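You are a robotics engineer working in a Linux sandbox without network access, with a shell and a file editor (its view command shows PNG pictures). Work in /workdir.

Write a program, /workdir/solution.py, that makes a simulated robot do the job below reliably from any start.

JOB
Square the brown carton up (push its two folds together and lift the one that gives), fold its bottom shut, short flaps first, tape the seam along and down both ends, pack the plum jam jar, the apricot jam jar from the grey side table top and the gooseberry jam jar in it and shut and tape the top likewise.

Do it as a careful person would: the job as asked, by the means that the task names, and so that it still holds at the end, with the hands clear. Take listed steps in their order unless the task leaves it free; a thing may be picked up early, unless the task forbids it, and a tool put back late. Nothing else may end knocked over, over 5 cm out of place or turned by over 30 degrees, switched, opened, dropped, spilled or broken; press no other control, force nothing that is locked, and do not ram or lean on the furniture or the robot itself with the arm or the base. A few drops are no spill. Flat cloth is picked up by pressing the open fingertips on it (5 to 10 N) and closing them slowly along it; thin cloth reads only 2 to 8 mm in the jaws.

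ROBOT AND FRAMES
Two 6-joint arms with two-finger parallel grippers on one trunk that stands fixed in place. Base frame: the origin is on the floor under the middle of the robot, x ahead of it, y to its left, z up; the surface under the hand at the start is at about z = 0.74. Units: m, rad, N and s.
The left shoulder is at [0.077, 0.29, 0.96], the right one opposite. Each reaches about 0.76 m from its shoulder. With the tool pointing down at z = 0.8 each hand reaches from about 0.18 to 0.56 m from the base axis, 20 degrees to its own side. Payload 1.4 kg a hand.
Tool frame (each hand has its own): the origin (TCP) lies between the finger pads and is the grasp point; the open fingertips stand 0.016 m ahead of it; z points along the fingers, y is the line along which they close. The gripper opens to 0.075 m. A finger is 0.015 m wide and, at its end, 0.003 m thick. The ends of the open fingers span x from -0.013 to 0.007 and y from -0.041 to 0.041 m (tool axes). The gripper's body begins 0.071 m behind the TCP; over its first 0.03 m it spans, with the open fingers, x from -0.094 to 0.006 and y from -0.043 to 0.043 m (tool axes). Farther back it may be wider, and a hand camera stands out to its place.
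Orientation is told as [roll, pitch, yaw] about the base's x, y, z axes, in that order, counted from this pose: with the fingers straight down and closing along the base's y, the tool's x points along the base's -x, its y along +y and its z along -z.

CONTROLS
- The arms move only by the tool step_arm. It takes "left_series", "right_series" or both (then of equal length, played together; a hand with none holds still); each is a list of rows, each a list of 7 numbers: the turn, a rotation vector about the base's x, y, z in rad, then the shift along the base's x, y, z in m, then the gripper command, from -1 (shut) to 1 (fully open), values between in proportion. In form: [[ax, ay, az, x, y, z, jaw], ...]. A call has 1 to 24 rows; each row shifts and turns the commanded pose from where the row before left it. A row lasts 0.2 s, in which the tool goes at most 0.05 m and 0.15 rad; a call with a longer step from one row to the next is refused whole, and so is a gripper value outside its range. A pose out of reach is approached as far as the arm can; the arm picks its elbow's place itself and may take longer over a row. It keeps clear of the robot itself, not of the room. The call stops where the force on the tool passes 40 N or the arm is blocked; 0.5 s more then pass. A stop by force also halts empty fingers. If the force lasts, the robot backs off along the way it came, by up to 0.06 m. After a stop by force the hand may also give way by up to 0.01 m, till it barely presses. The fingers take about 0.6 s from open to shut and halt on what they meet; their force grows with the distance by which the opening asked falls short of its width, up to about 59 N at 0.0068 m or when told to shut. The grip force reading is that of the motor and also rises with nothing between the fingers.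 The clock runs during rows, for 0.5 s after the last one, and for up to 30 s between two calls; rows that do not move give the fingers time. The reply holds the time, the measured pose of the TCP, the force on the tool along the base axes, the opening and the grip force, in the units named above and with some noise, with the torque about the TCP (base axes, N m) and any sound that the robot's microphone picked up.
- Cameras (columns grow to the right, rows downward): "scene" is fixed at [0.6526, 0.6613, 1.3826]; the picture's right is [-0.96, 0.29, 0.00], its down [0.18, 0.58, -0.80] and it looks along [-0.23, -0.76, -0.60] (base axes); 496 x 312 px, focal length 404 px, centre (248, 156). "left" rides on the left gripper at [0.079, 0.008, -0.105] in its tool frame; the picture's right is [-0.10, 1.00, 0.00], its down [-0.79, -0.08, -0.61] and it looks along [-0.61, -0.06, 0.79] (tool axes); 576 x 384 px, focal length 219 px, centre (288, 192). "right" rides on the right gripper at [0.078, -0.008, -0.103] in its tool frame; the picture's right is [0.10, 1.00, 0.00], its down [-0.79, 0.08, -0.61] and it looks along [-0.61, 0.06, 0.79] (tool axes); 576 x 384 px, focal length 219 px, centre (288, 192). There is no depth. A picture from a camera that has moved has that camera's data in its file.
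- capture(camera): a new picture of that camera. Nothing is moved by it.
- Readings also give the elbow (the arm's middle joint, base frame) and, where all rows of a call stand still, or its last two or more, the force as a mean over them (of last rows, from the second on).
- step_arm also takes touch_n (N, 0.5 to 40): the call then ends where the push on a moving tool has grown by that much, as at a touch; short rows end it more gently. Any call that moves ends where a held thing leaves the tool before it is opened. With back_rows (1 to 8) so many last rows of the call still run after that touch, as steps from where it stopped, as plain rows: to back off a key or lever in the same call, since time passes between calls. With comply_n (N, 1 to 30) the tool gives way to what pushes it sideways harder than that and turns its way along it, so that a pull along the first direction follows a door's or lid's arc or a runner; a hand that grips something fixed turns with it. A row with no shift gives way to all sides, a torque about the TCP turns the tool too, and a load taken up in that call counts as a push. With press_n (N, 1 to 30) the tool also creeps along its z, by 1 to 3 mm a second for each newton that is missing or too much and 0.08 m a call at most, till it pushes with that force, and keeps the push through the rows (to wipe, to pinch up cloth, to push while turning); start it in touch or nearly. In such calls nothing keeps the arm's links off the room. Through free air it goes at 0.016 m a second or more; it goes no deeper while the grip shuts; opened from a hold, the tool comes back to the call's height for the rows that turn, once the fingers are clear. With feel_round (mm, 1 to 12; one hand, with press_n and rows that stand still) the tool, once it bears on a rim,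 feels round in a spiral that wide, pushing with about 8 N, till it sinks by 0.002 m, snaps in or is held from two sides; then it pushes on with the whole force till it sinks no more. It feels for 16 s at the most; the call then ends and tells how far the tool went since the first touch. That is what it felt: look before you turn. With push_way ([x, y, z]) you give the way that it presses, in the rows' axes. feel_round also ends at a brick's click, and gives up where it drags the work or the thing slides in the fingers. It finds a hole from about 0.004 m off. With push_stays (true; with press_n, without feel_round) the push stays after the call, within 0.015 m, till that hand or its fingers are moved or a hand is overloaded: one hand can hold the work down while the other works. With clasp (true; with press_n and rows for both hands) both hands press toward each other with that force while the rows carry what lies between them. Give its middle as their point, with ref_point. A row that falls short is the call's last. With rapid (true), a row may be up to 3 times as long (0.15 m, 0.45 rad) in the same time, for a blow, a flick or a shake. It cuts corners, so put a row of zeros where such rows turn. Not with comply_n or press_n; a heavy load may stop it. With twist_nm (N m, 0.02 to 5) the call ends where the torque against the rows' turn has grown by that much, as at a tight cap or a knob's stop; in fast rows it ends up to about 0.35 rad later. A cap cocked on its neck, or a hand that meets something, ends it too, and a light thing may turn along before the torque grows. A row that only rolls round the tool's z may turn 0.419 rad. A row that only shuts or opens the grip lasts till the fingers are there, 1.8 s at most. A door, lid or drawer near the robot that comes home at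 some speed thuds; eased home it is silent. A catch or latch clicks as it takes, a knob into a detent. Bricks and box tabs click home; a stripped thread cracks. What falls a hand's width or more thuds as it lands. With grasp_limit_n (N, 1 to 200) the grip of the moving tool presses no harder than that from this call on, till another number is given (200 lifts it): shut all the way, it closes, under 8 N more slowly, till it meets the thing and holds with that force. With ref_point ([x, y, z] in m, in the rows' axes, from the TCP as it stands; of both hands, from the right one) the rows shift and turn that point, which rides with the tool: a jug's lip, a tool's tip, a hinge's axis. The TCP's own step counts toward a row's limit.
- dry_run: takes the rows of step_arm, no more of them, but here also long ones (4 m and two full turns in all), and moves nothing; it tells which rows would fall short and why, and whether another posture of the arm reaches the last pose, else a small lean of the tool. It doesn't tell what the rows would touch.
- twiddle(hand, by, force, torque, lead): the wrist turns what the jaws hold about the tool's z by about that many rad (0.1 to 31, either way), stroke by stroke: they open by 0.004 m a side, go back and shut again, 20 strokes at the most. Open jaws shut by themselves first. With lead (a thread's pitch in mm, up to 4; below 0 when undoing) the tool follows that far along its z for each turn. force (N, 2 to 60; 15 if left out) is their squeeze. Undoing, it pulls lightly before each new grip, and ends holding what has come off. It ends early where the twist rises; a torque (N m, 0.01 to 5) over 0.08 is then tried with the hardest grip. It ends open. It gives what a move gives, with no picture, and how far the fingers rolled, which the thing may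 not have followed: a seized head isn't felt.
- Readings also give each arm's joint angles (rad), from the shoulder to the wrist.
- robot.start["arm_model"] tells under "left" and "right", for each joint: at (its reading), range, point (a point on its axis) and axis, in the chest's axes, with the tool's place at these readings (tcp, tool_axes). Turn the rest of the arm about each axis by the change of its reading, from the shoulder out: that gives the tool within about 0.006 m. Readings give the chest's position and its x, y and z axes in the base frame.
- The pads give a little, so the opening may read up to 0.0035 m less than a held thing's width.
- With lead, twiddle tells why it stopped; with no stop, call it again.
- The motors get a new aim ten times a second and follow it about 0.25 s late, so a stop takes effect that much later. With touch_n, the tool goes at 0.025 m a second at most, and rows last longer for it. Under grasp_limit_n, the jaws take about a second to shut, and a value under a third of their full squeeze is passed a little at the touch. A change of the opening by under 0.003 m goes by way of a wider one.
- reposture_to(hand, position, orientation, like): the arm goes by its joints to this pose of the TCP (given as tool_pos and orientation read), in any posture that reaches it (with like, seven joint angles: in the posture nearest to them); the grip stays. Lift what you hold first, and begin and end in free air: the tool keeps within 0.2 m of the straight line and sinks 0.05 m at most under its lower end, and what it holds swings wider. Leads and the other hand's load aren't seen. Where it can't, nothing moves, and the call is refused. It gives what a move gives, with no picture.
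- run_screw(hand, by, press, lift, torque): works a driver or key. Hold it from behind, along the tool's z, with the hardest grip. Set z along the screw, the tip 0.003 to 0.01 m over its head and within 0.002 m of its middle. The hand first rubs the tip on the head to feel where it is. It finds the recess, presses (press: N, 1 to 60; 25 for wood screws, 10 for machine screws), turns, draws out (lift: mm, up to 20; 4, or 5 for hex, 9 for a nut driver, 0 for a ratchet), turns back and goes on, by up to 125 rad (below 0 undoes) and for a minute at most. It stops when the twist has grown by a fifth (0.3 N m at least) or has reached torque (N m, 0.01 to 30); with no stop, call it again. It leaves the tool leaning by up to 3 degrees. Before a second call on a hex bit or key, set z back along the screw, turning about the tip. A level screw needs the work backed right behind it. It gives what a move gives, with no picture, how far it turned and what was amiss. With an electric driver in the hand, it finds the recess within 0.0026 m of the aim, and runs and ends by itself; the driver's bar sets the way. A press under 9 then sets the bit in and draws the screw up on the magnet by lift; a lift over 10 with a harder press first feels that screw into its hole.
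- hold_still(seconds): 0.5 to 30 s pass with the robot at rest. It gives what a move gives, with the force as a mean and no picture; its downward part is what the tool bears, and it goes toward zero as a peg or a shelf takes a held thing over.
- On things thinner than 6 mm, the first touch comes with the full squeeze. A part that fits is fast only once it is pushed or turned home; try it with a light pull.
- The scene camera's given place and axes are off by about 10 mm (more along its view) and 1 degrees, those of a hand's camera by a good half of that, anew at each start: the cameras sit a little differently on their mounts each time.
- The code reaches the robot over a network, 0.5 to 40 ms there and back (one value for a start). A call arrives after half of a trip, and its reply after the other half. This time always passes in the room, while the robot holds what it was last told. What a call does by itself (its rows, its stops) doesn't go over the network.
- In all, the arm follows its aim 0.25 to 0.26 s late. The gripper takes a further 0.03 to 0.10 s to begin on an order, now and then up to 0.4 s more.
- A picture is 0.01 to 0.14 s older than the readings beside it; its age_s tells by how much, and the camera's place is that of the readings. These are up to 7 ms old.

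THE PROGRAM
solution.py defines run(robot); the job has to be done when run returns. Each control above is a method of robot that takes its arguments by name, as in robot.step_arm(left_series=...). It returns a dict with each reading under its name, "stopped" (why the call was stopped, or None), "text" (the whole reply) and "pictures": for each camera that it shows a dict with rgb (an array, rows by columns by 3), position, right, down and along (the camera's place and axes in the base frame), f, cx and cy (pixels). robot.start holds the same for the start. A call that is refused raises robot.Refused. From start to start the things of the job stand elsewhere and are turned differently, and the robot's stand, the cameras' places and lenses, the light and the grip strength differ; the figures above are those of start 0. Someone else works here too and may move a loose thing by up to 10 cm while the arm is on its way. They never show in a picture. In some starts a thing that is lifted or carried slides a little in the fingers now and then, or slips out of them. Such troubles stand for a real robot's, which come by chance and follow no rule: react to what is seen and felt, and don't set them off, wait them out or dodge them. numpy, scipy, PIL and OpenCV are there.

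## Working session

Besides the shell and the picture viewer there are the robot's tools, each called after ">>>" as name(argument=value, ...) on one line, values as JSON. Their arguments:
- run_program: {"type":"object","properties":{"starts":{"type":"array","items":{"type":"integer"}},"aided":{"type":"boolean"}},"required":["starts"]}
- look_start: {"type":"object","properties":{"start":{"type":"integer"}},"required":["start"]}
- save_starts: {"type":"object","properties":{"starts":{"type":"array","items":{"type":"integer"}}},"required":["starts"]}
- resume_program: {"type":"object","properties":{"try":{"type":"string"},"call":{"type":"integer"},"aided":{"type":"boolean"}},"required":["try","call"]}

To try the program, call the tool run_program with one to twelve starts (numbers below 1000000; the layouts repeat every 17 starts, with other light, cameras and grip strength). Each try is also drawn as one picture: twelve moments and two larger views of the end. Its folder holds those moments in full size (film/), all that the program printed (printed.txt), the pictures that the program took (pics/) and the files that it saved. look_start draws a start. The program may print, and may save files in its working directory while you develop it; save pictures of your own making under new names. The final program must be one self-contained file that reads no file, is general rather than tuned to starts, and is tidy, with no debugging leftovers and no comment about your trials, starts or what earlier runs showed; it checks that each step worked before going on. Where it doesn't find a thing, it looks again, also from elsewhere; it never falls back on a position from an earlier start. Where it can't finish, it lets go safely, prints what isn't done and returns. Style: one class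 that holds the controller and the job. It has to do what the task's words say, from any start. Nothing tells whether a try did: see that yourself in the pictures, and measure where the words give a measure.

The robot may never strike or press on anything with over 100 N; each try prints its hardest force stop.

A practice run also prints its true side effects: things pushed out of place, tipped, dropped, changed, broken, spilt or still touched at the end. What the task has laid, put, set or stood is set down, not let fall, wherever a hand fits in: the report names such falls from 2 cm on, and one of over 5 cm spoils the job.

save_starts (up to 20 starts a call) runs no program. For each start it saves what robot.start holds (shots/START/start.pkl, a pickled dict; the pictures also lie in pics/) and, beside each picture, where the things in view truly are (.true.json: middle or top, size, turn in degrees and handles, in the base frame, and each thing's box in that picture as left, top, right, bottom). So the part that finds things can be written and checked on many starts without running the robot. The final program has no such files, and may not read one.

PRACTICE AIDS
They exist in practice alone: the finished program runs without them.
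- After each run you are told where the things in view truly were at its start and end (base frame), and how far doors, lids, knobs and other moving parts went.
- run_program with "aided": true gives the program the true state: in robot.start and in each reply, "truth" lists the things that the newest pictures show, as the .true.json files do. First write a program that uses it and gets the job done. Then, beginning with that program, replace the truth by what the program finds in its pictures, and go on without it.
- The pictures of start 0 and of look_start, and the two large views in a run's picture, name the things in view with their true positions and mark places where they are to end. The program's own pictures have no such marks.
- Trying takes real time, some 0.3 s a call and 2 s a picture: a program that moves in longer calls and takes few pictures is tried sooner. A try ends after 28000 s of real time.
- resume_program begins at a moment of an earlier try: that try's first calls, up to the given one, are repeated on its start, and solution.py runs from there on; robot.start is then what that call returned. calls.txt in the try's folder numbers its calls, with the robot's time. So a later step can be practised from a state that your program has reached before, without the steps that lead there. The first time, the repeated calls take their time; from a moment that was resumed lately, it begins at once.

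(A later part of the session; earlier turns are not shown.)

```bash
cd /workdir; cat src/c_*.py
```

```text
class Unfinished(Exception):
    """A step of the job could not be done."""


class Slipped(Unfinished):
    """A thing is not where the hand had it or went for it."""


class CartonPacker:
    """Squares, tapes, packs and shuts the carton with two soft arms, their cameras and a tape gun."""

    def __init__(self, robot):
        self.robot = robot
        self.reply = robot.start
        self.random = np.random.default_rng(0)
        self.errors = {h: ERROR_MEAN.copy() for h in HANDS}
        self.sent = {h: self.read_pose(h) for h in HANDS}
        self.aim = {h: self.joints(h) for h in HANDS}
        self.jaw = {h: 1.0 for h in HANDS}
        self.slack = {h: np.zeros(6) for h in HANDS}
        self.trim = {h: np.zeros(6) for h in HANDS}
        self.push = {h: np.zeros(3) for h in HANDS}
        self.held = {h: None for h in HANDS}
        self.mount, self.lens, self.heard, self.idle = {}, {}, set(), set()
        for h in HANDS:
            (p, R), view = self.read_pose(h), self.raw_view(robot.start, h)
            self.mount[h] = R.T @ (view['place'] - p), R.T @ view['axes']
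            self.lens[h] = {key: view[key] for key in ('name', 'f', 'centre')}
        self.obstacles, self.jars, self.packed = {}, {}, set()
        self.gun = self.leaflet = self.edge = self.strip = self.station = None
        self.origin, self.axes, self.opening, self.flaps, self.square = None, None, FLAT, {}, False

    # ------------------------------------------------------------ readings

    def read_pose(self, hand):
        R = Rotation.from_euler('xyz', self.reply[hand + '_orientation']).as_matrix() @ np.diag([-1.0, 1, -1])
        return np.array(self.reply[hand + '_tool_pos'], float), R

    def joints(self, hand):
        return solve_arm(hand, *self.read_pose(hand))

    def pose(self, hand):
        return true_pose(hand, self.joints(hand), self.errors[hand])

    def aimed(self, hand):
        return true_pose(hand, self.aim[hand], self.errors[hand])

    def posture(self, hand, p, R):
        return readings_for(hand, p, R, self.errors[hand])

    def width(self, hand):
        return self.reply[hand + '_width']

    def working_point(self, hand):
        return (self.held[hand] or {}).get('point', TIP)

    def load_torque(self, hand, q):
        held = self.held[hand]
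        return joint_torque(hand, q, held['weight'] * UP, held['middle']) if held else np.zeros(6)

    def lag(self, hand, point=None):
        """How far a point of the hand is from its aim."""
        (p, R), (goal, G), point = self.pose(hand), self.aimed(hand), self.working_point(hand) if point is None else point
        return goal + G @ point - p - R @ point

    def exerted(self, hand, point=None):
        """The force that the hand exerts at a point, from how far its joints give."""
        q, point = self.joints(hand), self.working_point(hand) if point is None else point
        give = solve_arm(hand, *self.sent[hand]) - q - self.slack[hand] * FRICTION - self.load_torque(hand, q) / STIFFNESS
        levers = np.array([joint_torque(hand, q, axis, point) for axis in np.eye(3)]).T
        noise = STIFFNESS * FRICTION
        return np.linalg.lstsq(levers / noise[:, None], give * STIFFNESS / noise, rcond=None)[0]

    # ------------------------------------------------------------ moving

    def command(self, hand, q, push):
        """The pose to ask for so that the soft joints come to q, given friction, load and push."""
        torque = joint_torque(hand, q, push, self.working_point(hand)) + self.load_torque(hand, q)
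        q, give = q + self.slack[hand] * FRICTION + self.trim[hand], torque / STIFFNESS
        p, R = chain(hand, np.array([q, q + give]))[:2]
        q = q + give / max(1, np.linalg.norm(p[1] - p[0]) / 0.092, np.linalg.norm(rotvec(R[1] @ R[0].T)) / 0.3)
        return chain(hand, np.clip(q, LIMITS[:, 0] + 0.002, LIMITS[:, 1] - 0.002))[:2]

    def play(self, tracks, jaws=None, pushes=None):
        """Take the hands through postures, one a row, while their pushes change evenly to the given ones."""
        start, goals, count = dict(self.push), {h: [] for h in HANDS}, max(map(len, tracks.values()))
        self.jaw.update(jaws or {})
        self.push.update(pushes or {})
        for h in HANDS:
            for i, q in enumerate(tracks.get(h, [self.aim[h]] * count)):
                step, self.aim[h] = q - self.aim[h], q
                self.slack[h] = np.clip(self.slack[h] + step / 0.002, -1, 1)
                self.trim[h] = self.trim[h] * np.exp(-np.abs(step) / 0.15)
                goals[h].append(self.command(h, q, start[h] + (self.push[h] - start[h]) * (i + 1) / count))
        try:
            self.send(goals)
        except Unfinished:
            for h in tracks:
                self.aim[h], self.slack[h], self.trim[h], self.push[h] = self.joints(h), np.zeros(6), np.zeros(6), np.zeros(3)
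            raise

    def send(self, goals):
        """Ask for the poses in turn. A flap that slips from between open fingers stops a call, but not the move."""
        while goals['left']:
            rows, steps = {h: [] for h in HANDS}, 0
            while len(rows['left']) < 24 and steps < len(goals['left']):
                legs = {h: (rotvec(goals[h][steps][1] @ self.sent[h][1].T), goals[h][steps][0] - self.sent[h][0]) for h in HANDS}
                parts = int(max(max(np.linalg.norm(a) / 0.148, np.linalg.norm(d) / 0.049) for a, d in legs.values())) + 1
                for h, (a, d) in legs.items():
                    rows[h].append([float(x) for x in (*a / parts, *d / parts, self.jaw[h])])
                    self.sent[h] = self.sent[h][0] + d / parts, turn(a / parts) @ self.sent[h][1]
                steps += parts == 1
            self.reply = self.robot.step_arm(left_series=rows['left'], right_series=rows['right'])
            self.heard.update(re.findall(r'\w+', ' '.join(re.findall(r'heard: (.*)', self.reply['text']))))
            why = self.reply['stopped'] or ('out of reach' if 'out of reach' in self.reply['text'] else None)
            if why:
                self.sent = {h: self.read_pose(h) for h in HANDS}
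                if not self.reply['stopped'] and max(np.linalg.norm(goals[h][-1][0] - self.sent[h][0]) for h in HANDS) < 0.012:
                    return
                slipped = re.search(r'row (\d+) \((\w+) hand\): the held thing left', why)
                if not slipped:
                    raise Unfinished(f'a move was cut short: {why}')
                if self.held[slipped[2]]:
                    raise Slipped(f'the {self.let_go(slipped[2])} slipped out of the fingers')
                steps = min(steps, int(slipped[1])) - 1
            goals = {h: poses[max(steps, 0):] for h, poses in goals.items()}

    def go(self, step=0.02, swing=0.1, jaws=None, pushes=None, rest=0, **paths):
        """Move one hand or both along straight pieces through their lists of poses (p, R)."""
        tracks = {h: [] for h in paths}
        now = {h: self.aimed(h) for h in paths}
        for poses in zip(*paths.values()):
            legs = {h: (p - now[h][0], rotvec(R @ now[h][1].T)) for h, (p, R) in zip(paths, poses)}
            count = int(max(max(np.linalg.norm(d) / step, np.linalg.norm(a) / swing) for d, a in legs.values())) + 1
            share = np.arange(1, count + 1)[:, None] / count
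            for (h, (d, a)), pose in zip(legs.items(), poses):
                tracks[h] += list(self.posture(h, now[h][0] + share * d, turn(share * a) @ now[h][1]))
                now[h] = pose
        for h, track in tracks.items():
            if joint_margin(np.array(track)).min() < -0.05:
                raise Unfinished(f'the {h} arm does not reach that far')
            track += track[-1:] * rest
        self.play(tracks, jaws, pushes)

    def shift(self, hand, by, **options):
        p, R = self.aimed(hand)
        self.go(**{hand: [(p + by, R)]}, **options)

    def stay(self, rows=1, jaws=None, pushes=None):
        hands = list({**(jaws or {}), **(pushes or {})}) or HANDS
        self.play({h: [self.aim[h]] * rows for h in hands}, jaws, pushes)

    def settle(self, *hands, within=0.001, tries=4):
        """Work off what the joints' friction leaves of the way."""
        for _ in range(tries):
            late = [h for h in hands if np.linalg.norm(self.pose(h)[0] - self.aimed(h)[0]) > within]
            if not late:
                return
            for h in late:
                miss = self.aim[h] - self.joints(h)
                way = np.where(np.abs(miss) > 0.001, np.sign(miss), 0)
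                onward = way * self.slack[h] > 0.9
                self.trim[h] = np.clip(self.trim[h] + np.where(onward, miss, 0.3 * miss), -0.05, 0.05)
                self.slack[h] = np.where(way == 0, self.slack[h], way)
            self.play({h: [self.aim[h]] for h in late})

    def take_up(self, hand, name, weight, middle, point, balls):
        """Count a gripped thing as part of the hand; its middle, working point and balls are given in tool axes."""
        self.held[hand] = {'name': name, 'weight': weight, 'middle': middle, 'point': point, 'balls': np.reshape(balls, (-1, 4)),
                           'rest': self.aimed(hand), 'obstacle': self.obstacles.pop(name, None)}

    def let_go(self, hand):
        """Count a held thing as back where it was taken. Returns its name."""
        held, self.held[hand] = self.held[hand], None
        if held['obstacle']:
            self.obstacles[held['name']] = held['obstacle']
        return held['name']

    def release(self, hand, width):
        self.let_go(hand)
        self.stay(2, jaws={hand: -1.0})
        self.stay(4, jaws={hand: jaw_for(width)})

    def put_back(self, hand):
        p, R = self.held[hand]['rest']
        self.travel(hand, p + 0.05 * UP, R)
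        self.go(**{hand: [(p + 0.001 * UP, R)]}, step=0.006)
        self.release(hand, min(self.width(hand) + 0.032, 0.075))
        self.shift(hand, 0.06 * UP)

    def withdraw(self, hand):
        """Let go of what is pinched and draw the hand out of the thick of things."""
        if not self.held[hand] and 0.001 < self.width(hand) < 0.056:
            self.stay(4, jaws={hand: jaw_for(min(self.width(hand) + 0.03, 0.075))})
        p, R = self.aimed(hand)
        ways = np.array([back * -R[:, 2] + up * UP for back, up in product((0, 0.02, 0.04), (0.005, 0.025, 0.045))])
        q = self.posture(hand, p + ways[:, None] * vec(0.5, 1)[:, None], np.broadcast_to(R, (len(ways), 2, 3, 3)))
        score = np.minimum(self.room(hand, q), 0.03).sum(1) + 0.1 * np.linalg.norm(ways, axis=1) - (joint_margin(q).min(1) < 0)
        if score.max() > -0.5:
            self.shift(hand, ways[score.argmax()], step=0.008)

    # ------------------------------------------------------------ keeping clear

    def balls(self, hand, q, width=None):
        """Centres and radii of balls round the forearm, the hand and what it holds."""
        width = self.width(hand) if width is None else width
        p, R = true_pose(hand, q, self.errors[hand])
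        points = chain(hand, q + self.errors[hand][:6])[2]
        shape = hand_balls(hand, width)
        shape = np.vstack([[(-0.003, s * (width / 2 + 0.002), 0.007, 0.009) for s in (-1, 1)], shape])
        if self.held[hand]:
            shape = np.vstack([shape, self.held[hand]['balls']])
        elbow, knuckle, wrist = (points[..., i, None, :] for i in (2, 3, 4))
        arm = [elbow + np.linspace(0, 1, 6)[:, None] * (knuckle - elbow), (knuckle + wrist) / 2]
        centres = np.concatenate([p[..., None, :] + shape[:, :3] @ np.swapaxes(R, -1, -2)] + arm, -2)
        return centres, np.r_[shape[:, 3], [0.04] * 6, 0.045]

    def carton_distance(self, P, flaps=None):
        Q, panels = (P - self.origin) @ self.axes, carton_panels(self.opening, {**self.flaps, **(flaps or {})})
        return np.minimum.reduce([box_distance((Q - origin) @ axes, low, high) for origin, axes, low, high in panels.values()])

    def robot_distance(self, P, hand):
        """Distance from the trunk and from one arm."""
        centres, sizes = self.balls(hand, self.aim[hand])
        square = np.sum(P * P, -1)[..., None] - 2 * P @ centres.T + np.sum(centres ** 2, -1)
        return np.minimum(trunk_distance(P) + 0.01, (np.sqrt(np.maximum(square, 0)) - sizes).min(-1) - 0.01)

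    def gaps(self, hand, q, width=None, ignore=(), other=None, tips=True, flaps=None):
        """The free room round the arm at each posture, by obstacle. The other arm and the flaps may be given as they will be."""
        P, radii = self.balls(hand, q, width)
        if not tips:
            P, radii = P[..., 2:, :], radii[2:]
        room = {'table': P[..., 2] - TABLE, 'trunk': trunk_distance(P)}
        room.update({name: distance(P) for name, distance in self.obstacles.items() if name not in ignore})
        if self.origin is not None and 'carton' not in ignore:
            room['carton'] = self.carton_distance(P, flaps)
        if 'arm' not in ignore:
            centres, sizes = self.balls(OTHER[hand], self.aim[OTHER[hand]] if other is None else other)
            square = np.sum(P * P, -1)[..., None] - 2 * P @ np.swapaxes(centres, -1, -2) + np.sum(centres ** 2, -1)[..., None, :]
            sizes = sizes + 0.025 * (sizes > 0.039)
            room['arm'] = (np.sqrt(np.maximum(square, 0)) - sizes).min(-1) - 0.008 - 0.025 * (radii > 0.039)
        return {name: (distance - radii).min(-1) for name, distance in room.items()}

    def room(self, hand, q, **options):
        return np.minimum.reduce(list(self.gaps(hand, q, **options).values()))

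    def route(self, hand, goal, width, ignore=()):
        """Postures that lead to the goal through free air, or None. Two trees of ways grow till they meet."""
        start = self.aim[hand]
        ends = self.gaps(hand, np.array([start, goal]), width, ignore)

        def advance(a, b, wanted):
            q = np.linspace(a, b, int(np.abs(b - a).max() / 0.04) + 2)
            near = [np.abs(q - end).max(1) * 2 * wanted - 0.002 for end in (start, goal)]
            free = np.all([gap >= np.minimum(wanted, np.minimum(ends[name][0] + near[0], ends[name][1] + near[1]))
                           for name, gap in self.gaps(hand, q, width, ignore).items()], 0)
            return b if free.all() else q[max(free.argmin() - 2, 0)]

        def grow(tree, target, wanted):
            way = min(tree, key=lambda way: np.abs(way[-1] - target).max())
            reached = advance(way[-1], target, wanted)
            if np.abs(reached - way[-1]).max() > 0.05:
                tree.append(way + [reached])
            return way + [reached]

        def shorten(way, wanted):
            way = way[:1] + [q for a, b in zip(way, way[1:]) for q in np.linspace(a, b, int(np.abs(b - a).max() / 0.2) + 2)[1:]]
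            stops = [0]
            while stops[-1] < len(way) - 1:
                stops.append(next(k for k in range(len(way) - 1, stops[-1], -1)
                                  if k == stops[-1] + 1 or advance(way[stops[-1]], way[k], wanted) is way[k]))
            return [way[k] for k in stops]

        trees, target = [[[start]], [[goal]]], start
        for attempt in range(3000):
            side, wanted, spread = attempt % 2, 0.025 if attempt < 200 else 0.012 if attempt < 1000 else 0.006, self.random.uniform(0.1, 0.7)
            if attempt:
                base = trees[side][self.random.integers(len(trees[side]))][-1]
                target = base + self.random.uniform(0, 0.5) * ((goal, start)[side] - base)
                p = true_pose(hand, target, self.errors[hand])[0] + spread * (self.random.normal(size=3) * 0.12 + 0.2 * UP)
                target = self.posture(hand, p, true_pose(hand, target + 0.4 * spread * self.random.normal(size=6), self.errors[hand])[1])
                if joint_margin(target) < 0.03 or p[2] > 1.1:
                    continue
            out = grow(trees[side], target, wanted)
            back = grow(trees[1 - side], out[-1], wanted)
            if back[-1] is out[-1]:
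                way = (out + back[-2::-1])[::1 - 2 * side]
                for _ in range(4 if attempt else 0):
                    way = shorten(way, wanted)[::-1]
                return way[1:]
        return None

    def travel(self, hand, p, R, jaw=None, ignore=()):
        """Bring a hand to a pose through free air. The other hand makes way if it is idle."""
        jaw, goal = self.jaw[hand] if jaw is None else jaw, self.posture(hand, p, R)
        self.idle.discard(hand)
        if OTHER[hand] in self.idle and self.gaps(hand, goal, 0.075)['arm'] < 0.025:
            self.park(OTHER[hand])
        if jaw < self.jaw[hand] - 0.6:
            self.stay(2, jaws={hand: jaw})
        width = self.width(hand) if self.held[hand] else max(self.width(hand), (jaw + 1) * 0.0375)
        stops = self.route(hand, goal, width, ignore)
        if stops is None and OTHER[hand] in self.idle:
            self.park(OTHER[hand])
            stops = self.route(hand, goal, width, ignore)
        if stops is None:
            raise Unfinished(f'the {hand} arm finds no free way')
        track, pace = [], 0.07 if self.held[hand] else 0.1
        for a, b in zip([self.aim[hand]] + stops, stops):
            track += list(np.linspace(a, b, int(np.abs(b - a).max() / pace) + 2)[1:])
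        if len(track) > 2:
            track[-1:] = [0.35 * track[-2] + 0.65 * track[-1], 0.1 * track[-2] + 0.9 * track[-1], track[-1]]
        self.play({hand: track}, {hand: jaw})

    def best(self, hand, p, R, cost, width=0.0, enough=0.02, **options):
        """Of candidates (rows), each a series of poses (columns), the one with most reach and room at least cost:
        its score and its number, which is None if there is none."""
        q = self.posture(hand, p, np.broadcast_to(R, p.shape + (3,)))
        margin = joint_margin(q).min(1)
        score = 2 * np.minimum(margin, 0.3) - cost
        order = [i for i in np.argsort(-score) if margin[i] > 0.03]
        best = (-np.inf, None)
        for first in range(0, len(order), 100):
            batch = np.array(order[first:first + 100])
            if score[batch[0]] + 1 < best[0]:
                break
            room = self.room(hand, q[batch], width=width, **options).min(1)
            total = np.where(room > -0.003, score[batch] + np.where(room > 0, np.minimum(room / enough, 1), 500 * room - 1), -np.inf)
            best = max(best, (total.max(), batch[total.argmax()]), key=lambda b: b[0])
        return best

    def choose(self, what, *candidates, **options):
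        i = self.best(*candidates, **options)[1]
        if i is None:
            raise Unfinished(f'{what} is out of reach')
        return i

    def park(self, hand):
        self.travel(hand, vec(0.27, -0.42 * SIDE[hand], 0.99), frame(-UP, x=-X))

    # ------------------------------------------------------------ looking

    @staticmethod
    def raw_view(reply, name):
        picture = reply['pictures'][name]
        left, _, right = np.linalg.svd(np.column_stack([picture[k] for k in ('right', 'down', 'along')]))
        return {'name': name, 'rgb': np.asarray(picture['rgb']), 'place': np.array(picture['position'], float),
                'axes': left @ right, 'f': picture['f'], 'centre': vec(picture['cx'], picture['cy'])}

    def placed(self, view, errors):
        """The view with its camera where it truly is, given its arm's errors."""
        p, R = true_pose(view['name'], view['q'], errors)
        place, axes = self.mount[view['name']]
        return {**view, 'place': p + R @ (place + errors[6:9]), 'axes': R @ turn(errors[9:12]) @ axes,
                'f': view['lens'] * (1 + errors[22])}

    def look(self, name):
        if name in HANDS:
            self.play({name: [self.aim[name]]})
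        view = coloured(self.raw_view(self.robot.capture(camera=name), name))
        if name not in HANDS:
            return self.unmasked(view)
        place, axes = self.mount[name]
        R = view['axes'] @ axes.T
        view.update(q=solve_arm(name, view['place'] - R @ place, R), width=self.width(name), lens=view['f'])
        return self.unmasked(self.placed(view, self.errors[name]))

    def viewpoints(self, hand, target, distances, count=3000, steep=0.5):
        """Tool poses, in reach and in free air, from which the hand's camera has the target in its clear half."""
        draw = self.random.uniform
        R = leaning(draw(-np.pi, np.pi, count), 1.4 * np.sqrt(draw(0, 1, count)), draw(-np.pi, np.pi, count))
        sight = spin(R, unit(np.stack([draw(-0.35, -0.15, count), draw(-0.3, 0.3, count), np.ones(count)], 1)))
        p = target - sight * draw(*distances, count)[:, None] - R @ self.mount[hand][0]
        q = self.posture(hand, p, R)
        good = np.nonzero((joint_margin(q) > 0.12) & (sight[:, 2] < -steep))[0][:count // 12]
        good = good[self.room(hand, q[good], width=0.075) > 0.03]
        return p[good], R[good], q[good]

    def flat_edges(self, view, origin, axes, reach):
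        """Marks of the flat carton that show in a view: their numbers, where they show and their normals."""
        points, outward, slot = flat_marks()
        pixels, normals = edge_normals(view, origin + points @ axes.T, np.cross(UP, outward) @ axes.T, outward @ axes.T)
        found, drop = steepest_drop(view['warm'], pixels, normals, reach)
        inside, outside = sample(view['warm'], found - 2 * normals), sample(view['grey'], found + 3.5 * normals)
        good = in_sight(view, pixels) & (drop > 0.12 * inside) & (inside > 35) & np.where(slot, reach < 4, outside > 70)
        return np.nonzero(good)[0], (found - 0.55 * normals)[good], normals[good]

    def calibrate(self, views, reaches=(24, 12, 6, 3, 2)):
        """Fit both arms' errors and the flat carton's place to views of the carton and of the fingertips."""
        points = flat_marks()[0]
        tips = {h: fingertip_pixels([v for v in views if v['name'] == h]) for h in HANDS}
        apexes = np.array([(0.006, -0.0391, 0.016), (0.006, 0.0391, 0.016)])
        mean, spread = np.r_[ERROR_MEAN, ERROR_MEAN, 0, 0, 0], np.r_[ERROR_SPREAD, ERROR_SPREAD, 0.03, 0.03, 0.1]

        def unpack(z):
            x = mean + z * spread
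            return {'left': x[:23], 'right': x[23:46]}, self.origin + np.r_[x[46:48], 0], turn(x[48] * UP) @ self.axes

        def misses(z, marks):
            errors, origin, axes = unpack(z)
            return [np.sum((project(self.placed(v, errors[v['name']]), origin + points[i] @ axes.T) - at) * n, 1)
                    for v, (i, at, n) in zip(views, marks)]

        def residuals(z, marks, scale):
            errors, parts = unpack(z)[0], [z, 0.35 * softened(np.concatenate(misses(z, marks)), scale)]
            for h in HANDS:
                view = self.placed(next(v for v in views if v['name'] == h), errors[h])
                p, R = true_pose(h, view['q'], errors[h])
                if tips[h] is not None:
                    parts.append((project(view, p + apexes @ R.T) - tips[h]).ravel() / 0.3)
            return np.concatenate(parts)

        z = np.zeros(len(mean))
        for reach in reaches:
            errors, origin, axes = unpack(z)
            marks = [self.flat_edges(self.placed(v, errors[v['name']]), origin, axes, reach) for v in views]
            z = least_squares(residuals, z, args=(marks, max(0.5, reach / 6)), max_nfev=6).x
        agreeing = [np.sum(np.abs(m) < 1) for m in misses(z, marks)]
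        self.errors, self.origin, self.axes = unpack(z)
        return agreeing

    def survey(self, hand, count):
        """Views of the flat carton from postures as unlike as can be."""
        p, R, q = self.viewpoints(hand, self.origin - 0.07 * self.axes[:, 0], (0.22, 0.36), count=6000)
        taken = [self.aim[hand]]
        for _ in range(count):
            taken.append(q[np.linalg.norm((q[:, None] - taken) * (2, 2, 2, 1.5, 1.5, 0.7), axis=2).min(1).argmax()])
        views = []
        for goal in sorted(taken[1:], key=lambda g: g[5]):
            self.travel(hand, *true_pose(hand, goal, self.errors[hand]), jaw=1.0)
            views.append(self.look(hand))
        return views

    def look_at(self, hand, points, earlier=(), facing=None):
        """A view of some points from a handy place that shows most of them, and not as the earlier views do."""
        target = points.mean(0)
        size = np.linalg.norm(points - target, axis=1).max()
        p, R, q = self.viewpoints(hand, target, (0.19 + 0.5 * size, 0.27 + size), count=6000)
        if not len(q):
            return self.look(hand)
        place = p + R @ self.mount[hand][0]
        view = {**self.lens[hand], 'place': place[:, None], 'axes': R @ self.mount[hand][1], 'width': self.width(hand)}
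        lines = place[:, None] + np.linspace(0.1, 0.9, 7)[:, None, None, None] * (points - place[:, None])
        seen = in_sight(view, project(view, points)) & (self.robot_distance(lines, OTHER[hand]) > 0).all(0)
        score = seen.mean(1) - 0.08 * np.linalg.norm(q - self.aim[hand], axis=1)
        for other in earlier:
            score -= np.maximum(unit(place - target) @ unit(other['place'] - target) - 0.6, 0)
        if facing is not None:
            score += 3 * np.minimum(unit(place - target) @ facing, 0.5)
        self.travel(hand, p[score.argmax()], R[score.argmax()])
        self.idle.add(hand)
        return self.look(hand)

    def drag(self, what, point, by, angle, force, width, pinch=False):
        """Slide a thing under two fingertips. If they pinch a knob on it, they can also turn it."""
        R = leaning(*grid(np.arange(-np.pi, np.pi, 0.15), (0.0, 0.25, 0.5), [0.0]))
        share = vec(0, 0, 0.5, 1, 1)[:, None]
        turns = turn(share * angle * UP) @ R[:, None]
        p = point + share * by + vec(0.035, 0, 0, 0, 0.035)[:, None] * UP - turns @ TIP
        plans = {h: self.best(h, p, turns, (10 if pinch else 3) * (1 + R[:, 2, 2]), width, tips=False, ignore=[what, 'arm']) for h in HANDS}
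        hand = max(plans, key=lambda h: plans[h][0])
        if plans[hand][1] is None:
            raise Unfinished(f'the {what} is out of reach')
        path = list(zip(p[plans[hand][1]], turns[plans[hand][1]])); print('drag',what,hand,f(by,3),'%.2f'%angle,'score %.2f'%plans[hand][0])
        self.park(OTHER[hand])
        self.travel(hand, *path[0], jaw=jaw_for(width))
        (self.confirm_gun if pinch else self.confirm_carton)(hand)
        self.go(**{hand: path[1:2]}, step=0.006)
        self.stay(2, pushes={hand: -force * UP}); self.show(hand)
        self.stay(6 if pinch else 2, jaws={hand: -1.0} if pinch else None, pushes={hand: force * (0.4 * unit(by) - UP)}); self.show(hand)
        self.go(**{hand: path[2:4]}, step=0.006, swing=0.04, rest=1); self.show(hand)
        self.stay(4 if pinch else 2, jaws={hand: jaw_for(width)}, pushes={hand: np.zeros(3)})
        self.go(**{hand: path[4:]}, step=0.012)
```

```bash
cd /workdir; cat src/e_*.py
```

```text
    # ------------------------------------------------------------ flaps

    def seam(self):
        """Middle of the upper face, and the direction along it from the right hand's end to the left hand's."""
        along = self.axes[:, 0]
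        return self.middle() + (DEEP + CARD) / 2 * UP, along * np.sign(along @ (shoulder('left') - self.middle()))

    def upper_flaps(self):
        """The short flaps and the long flaps that are uppermost, each by the hand that folds it."""
        end, way = 'top' if self.axes[2, 1] > 0 else 'bottom', self.seam()[1]
        short = sorted(('left', 'right'), key=lambda wall: self.panel(wall)[1][:, 2] @ way)
        long = sorted(('front', 'back'), key=lambda wall: self.panel(wall)[1][:, 2] @ np.cross(way, UP))
        return [{hand: (wall, end) for hand, wall in zip(HANDS, walls)} for walls in (short, long)]

    def flap_axes(self, name, angle):
        return self.axes @ carton_panels(self.opening, {name: angle})[name][1]

    def plan_stroke(self, hand, name, angles, aside, leans, cost, flaps, other=None, radius=0.057, widths=PADS_APART):
        """Poses at which the outer pad holds a flap at each angle. The candidates (rows) lean ahead and sideways."""
        along, _, inward = self.panel(name[0])[1].T
        origin, axes = carton_panels(self.opening, {name: angles})[name][:2]
        _, out, inner = np.moveaxis(self.axes @ axes, -1, 0)
        ahead, sideways, flip = (np.broadcast_to(a, (len(cost), len(angles)))[..., None] for a in leans)
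        R = frame(np.tan(ahead) * inward + np.tan(sideways) * along - UP, y=flip * (inward * np.cos(ahead) + UP * np.sin(ahead)))
        lead = CARD / 2 + 0.008 * np.abs(np.sum(R[..., 0] * inner, -1)) + 0.003 * np.maximum(-np.sum(flip * R[..., 1] * inner, -1), 0)
        p = self.at(*origin) + radius * out + aside - lead[..., None] * inner - spin(R, TIP - flip * Y * np.reshape(widths, (-1, 1)) / 2)
        i = self.choose(f'the {" ".join(name)} flap', hand, p, R, cost, PADS_APART, 0.006, tips=False, other=other,
                        flaps=flaps, ignore=['arm'] if other is None else [])
        print('stroke',hand,name,f(np.r_[ahead[i,-1],sideways[i,-1],flip[i,-1]],1))
        return list(zip(p[i], R[i]))

    def straddle(self, plans):
        """Bring the fingers down wide on both sides of upright flaps, and narrow them for the stroke."""
        for hand, ((p, R), *_) in plans.items():
            self.travel(hand, p + 0.035 * UP, R, jaw=jaw_for(0.056))
        self.confirm_carton(hand)
        self.go(**{h: plan[:1] for h, plan in plans.items()}, step=0.007)
        if max((self.pose(h)[0] - self.aimed(h)[0]) @ UP for h in plans) > 0.008:
            raise Unfinished('a finger came down on the edge of a flap')
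        self.settle(*plans)
        self.stay(3, jaws={h: jaw_for(PADS_APART) for h in plans})

    def strokes(self, names, angles, plans, force, steps):
        """Push flaps through planned steps. The hands wait for each other, and their sideways pushes cancel."""
        def needed(angle):
            return force * np.interp(angle, np.radians([-5, 0, 6, 20]), [0, 0.2, 0.6, 1])

        def reached(hand, k):
            return angles[hand][k] - self.lag(hand) @ self.flap_axes(names[hand], angles[hand][k])[:, 2] / 0.057

        for k in steps:
            for attempt in range(6):
                pushes = {}
                for h in names:
                    was = reached(h, k - (attempt == 0))
                    push = self.exerted(h) @ self.flap_axes(names[h], was)[:, 2] + needed(angles[h][k]) - needed(was)
                    pushes[h] = np.clip(push, 0.6 * needed(angles[h][k]), 1.5 * force + attempt) * self.flap_axes(names[h], angles[h][k])[:, 2]
                if len(names) == 2:
                    h = max(names, key=lambda h: angles[h][k])
                    out, limit = self.flap_axes(names[h], angles[h][k])[:, 1], 0.45 * np.linalg.norm(pushes[h])
                    pushes[h] = pushes[h] + out * np.clip(-sum(pushes.values())[:2] @ out[:2] / (out[:2] @ out[:2] + 0.1), -limit, limit)
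                    levers = {h: self.aimed(h)[0] + self.aimed(h)[1] @ TIP - self.middle() for h in names}
                    twist = sum(np.cross(levers[h], pushes[h])[2] for h in names)
                    apart = sum(abs(levers[h] @ self.panel(names[h][0])[1][:, 2]) for h in names)
                    for h in names:
                        limit = 0.3 * np.linalg.norm(pushes[h])
                        pushes[h] = pushes[h] + np.cross(UP, self.panel(names[h][0])[1][:, 2]) * np.clip(twist / apart, -limit, limit)
                self.go(**{h: plans[h][k:k + 1] for h in names}, step=0.004, pushes=pushes)
                print('   ',k,*['%s %d>%d'%(h[0],np.degrees(angles[h][k]),np.degrees(reached(h,k)))+f(self.exerted(h)@self.flap_axes(names[h],reached(h,k)),1) for h in names],file=LOG); self.probe(names)
                if all(reached(h, k) > min(angles[h][k] - 0.08, 1.36) for h in names):
                    break
            else:
                self.back_out(angles, {h: plans[h] for h in names}, k)
                raise Unfinished('a flap does not give')
            self.flaps.update({names[h]: SPRINGBACK * angles[h][k] for h in names})

    def back_out(self, angles, plans, k):
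        """Go back from a step of the stroke as far as the flaps spring back, and lift the fingers off them."""
        sprung = max(min(np.searchsorted(angles[h], SPRINGBACK * angles[h][k]) for h in plans) - 1, 0)
        self.go(**{h: plan[sprung:k + 1][::-1] + [(plan[sprung][0] + 0.015 * UP, plan[sprung][1])] for h, plan in plans.items()},
                step=0.008, pushes={h: np.zeros(3) for h in plans})

    def fold_short(self):
        """Fold both short flaps at once. They spring half way back."""
        names = self.upper_flaps()[0]
        angles = np.radians([-5, 0, 6, 13, 20, 28, 37, 47, 58, 70, 80, 90, 99])
        flaps, plans, other = {name: np.maximum(angles, 0) for name in names.values()}, {}, None
        for hand in ('right', 'left'):
            ahead, sideways, flip = grid(np.arange(0.2, 1.05, 0.1) if hand == 'left' else [0.0], np.arange(-0.9, 0.91, 0.1), (-1, 1))
            aside = np.clip(0.05 * (self.opening - np.pi / 2), -0.01, 0.01) * self.panel(names[hand][0])[1][:, 0]
            plans[hand] = self.plan_stroke(hand, names[hand], angles, aside, (ahead[:, None], sideways[:, None], flip[:, None]),
                                           np.abs(ahead - 0.6) + 0.5 * np.abs(sideways), flaps, other)
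            other = np.array([self.posture(hand, *pose) for pose in plans[hand]])
        self.straddle(plans)
        self.strokes(names, {h: angles for h in HANDS}, plans, 4.5, range(1, len(angles)))
        self.back_out({h: angles for h in HANDS}, plans, len(angles) - 2)

    def overfold(self, name):
        """Pinch a half folded short flap against its wall, so far that it springs back to shut."""
        along, _, inward = self.panel(name[0])[1].T
        angles = np.radians([40, 55, 70, 85, 100, 115, 130, 140, 155])
        radii = vec(0.065, 0.06, 0.06, 0.06, 0.06, 0.058, 0.055, 0.052, 0.05)
        reach, heights = radii * np.sin(angles), radii * np.cos(angles) + 0.003
        widths = np.minimum(0.075, reach + CARD + vec(1, 1, 1, 1, 1, 0.01, 0.004, 0, 0))
        sideways, flip, ease = grid(np.arange(-0.3, 0.31, 0.1), (-1, 1), np.arange(0, 0.5, 0.1))
        R = frame(np.tan(sideways)[:, None] * along - UP, y=flip[:, None] * inward)[:, None]
        tips = (self.panel(name)[0] + (reach + CARD / 2)[:, None] * inward + heights[:, None] * UP
                + 0.035 * np.sign(R[..., 0] @ along)[..., None] * along)
        outward = unit(np.cross(tips - shoulder('right'), UP)) * (ease[:, None] * np.maximum(heights, 0) / heights[0])[..., None]
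        R = turn(outward) @ R
        p = tips - spin(R, TIP + (flip[:, None] * widths / 2)[..., None] * Y)
        i = self.choose(f'the {" ".join(name)} flap', 'right', p, R, np.abs(sideways) + 0.7 * ease, 0.075, ignore=['carton'])
        path = list(zip(p[i], R[i])); print('pinch',sideways[i],flip[i],ease[i])
        self.travel('right', path[0][0] + 0.005 * UP, path[0][1], jaw=1.0)
        self.go(right=path[:1], step=0.008)
        self.settle('right')
        self.go(right=path[1:5], step=0.005, pushes={'right': -3 * UP})
        for pose, width, force in zip(path[5:], widths[5:], (3, 3, 1.5, 1.5)):
            self.go(right=[pose], step=0.005, jaws={'right': jaw_for(width)}, pushes={'right': -force * UP}, rest=1)
        self.robot.hold_still(seconds=20)
        self.go(right=path[4:5], step=0.008, jaws={'right': 1.0}, pushes={'right': np.zeros(3)})
        self.go(right=[path[2], (path[0][0] + 0.005 * UP, path[0][1])], step=0.012)
        self.flaps[name] = np.pi / 2

    def fold_long(self, short=None):
        """Fold both long flaps, the near one ahead, and keep them down under the two fingertips of the left hand.
        A short flap that would spring up is first pressed down, till the near flap covers it."""
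        names, way = self.upper_flaps()[1], self.seam()[1]
        near = np.radians([-5, 0, 6, 12, 18, 25, 33, 42, 50, 58, 66, 77, 88])
        far = np.radians([-5, 0, 6, 12, 18, 25, 33, 40, 42, 42, 43, 48, 55, 62, 69, 76, 83, 90])
        wait = len(near) if short else 0
        angles = {'right': np.r_[near, [np.pi / 2] * (wait + len(far) - len(near))], 'left': far}
        flaps, plans = {short: np.radians(104)} if short else {}, {}
        sense = np.sign(self.panel(names['left'][0])[1][:, 0] @ way)
        sideways, flip = grid(np.arange(0.4, 1.15, 0.1), (-1, 1))
        flaps.update({names['right']: np.maximum(angles['right'][wait:], 0), names['left']: np.maximum(far, 0)})
        plans['left'] = self.plan_stroke('left', names['left'], far, 0.065 * way,
                                         (0.0, -sense * sideways[:, None], flip[:, None]), np.abs(sideways - 0.9), flaps)
        other = np.array([self.aim['left']] * wait + [self.posture('left', *pose) for pose in plans['left']])
        flaps.update({names['right']: np.maximum(angles['right'], 0), names['left']: np.r_[np.zeros(wait), np.maximum(far, 0)]})
        ahead, sideways, flip = grid(np.arange(0.2, 1.05, 0.1), np.arange(-0.3, 0.71, 0.1), (-1, 1))
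        share = np.interp(angles['right'], np.radians([0, 60]), [0.3, 1])
        plans['right'] = self.plan_stroke('right', names['right'], angles['right'], (0.01 if short else 0.037) * way,
                                          (ahead[:, None] * share, -sense * sideways[:, None], flip[:, None]),
                                          np.abs(ahead - 0.5) + np.abs(sideways - (0.4 if short else 0.2)), flaps, other, 0.054,
                                          np.where(angles['right'] < np.pi / 2, PADS_APART, 0))
        if short:
            flaps.update({names['right']: np.maximum(near, 0) * (near < 0.9), names['left']: 0.0})
            pressing = self.plan_pressing(short, flaps, np.array([self.posture('right', *pose) for pose in plans['right'][:wait]]))
        across = np.cross(way, UP)
        if short:
            self.travel('left', *pressing[0], jaw=-1.0)
            self.go(left=pressing[1:], step=0.005, pushes={'left': -5 * UP})
            self.stay(4, pushes={'left': -15 * UP - 2.5 * across}); self.show('left')
            self.flaps[short] = np.pi / 2
        moving = {h: names[h] for h in (('right',) if short else HANDS)}
        self.straddle({h: plans[h] for h in moving})
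        self.strokes(moving, angles, plans, 7.0, range(1, len(near)))
        self.go(right=plans['right'][-1:], step=0.003, jaws={'right': -1.0}, pushes={'right': -9 * UP + 2 * across})
        self.flaps[names['right']] = np.pi / 2
        if short:
            self.go(left=pressing[:1], step=0.008, pushes={'left': np.zeros(3)})
            self.straddle({'left': plans['left']})
            self.stay(3, pushes={'right': -17 * UP + 3.5 * across})
        self.strokes({'left': names['left']}, angles, plans, 7.0, range(len(near) - wait + bool(short), len(far) - 1))
        self.go(left=plans['left'][-1:], step=0.003, pushes={'left': -13 * UP}, rest=1); self.show(*HANDS); self.spy('left')
        self.flaps[names['left']] = np.pi / 2
        p, R = plans['right'][-1]
        self.go(right=[(p - 0.06 * R[:, 2], R)], step=0.01, pushes={'right': np.zeros(3)})
        p, R = plans['left'][-1]
        turns = turn(np.arange(0, 0.6, 0.05)[:, None] * unit(np.cross(R[:, 2], -UP))) @ R
        places = p + R @ TIP - turns @ TIP
        i = self.choose('the seam', 'left', places[:, None], turns[:, None], 3 * np.abs(turns[:, 2, 2] + 0.89), PADS_APART, ignore=['carton', 'arm']); print('steep',np.arccos(-turns[i,2,2]))
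        self.go(left=[(places[i], turns[i])], swing=0.05); self.show('left')

    def plan_pressing(self, name, flaps, other):
        """Poses that take a half folded short flap down onto the jars under the shut fingers, clear of the other hand."""
        way, angles = self.seam()[1], np.radians([25, 50, 70, 90, 104])
        tips = self.panel(name)[0] + 0.05 * self.flap_axes(name, angles)[..., 1] + 0.02 * np.cross(way, UP) + 0.005 * UP
        askew, tilt, roll = grid(np.arange(-0.3, 0.91, 0.15), np.arange(0.3, 0.9, 0.1), np.arange(-3, 3) * np.pi / 6)
        R = leaning(bearing(-way) + askew, tilt, roll)[:, None]
        p = tips[np.minimum(np.arange(len(other)) + 2, 4)] - R @ TIP
        i = self.choose(f'the {" ".join(name)} flap', 'left', p, R, 2 * np.abs(tilt - 0.45) + 0.3 * np.abs(askew - 0.3),
                        enough=0.012, tips=False, other=other, flaps=flaps)
        print('press',askew[i],tilt[i],roll[i])
        return [(tip - R[i, 0] @ TIP, R[i, 0]) for tip in tips]
```

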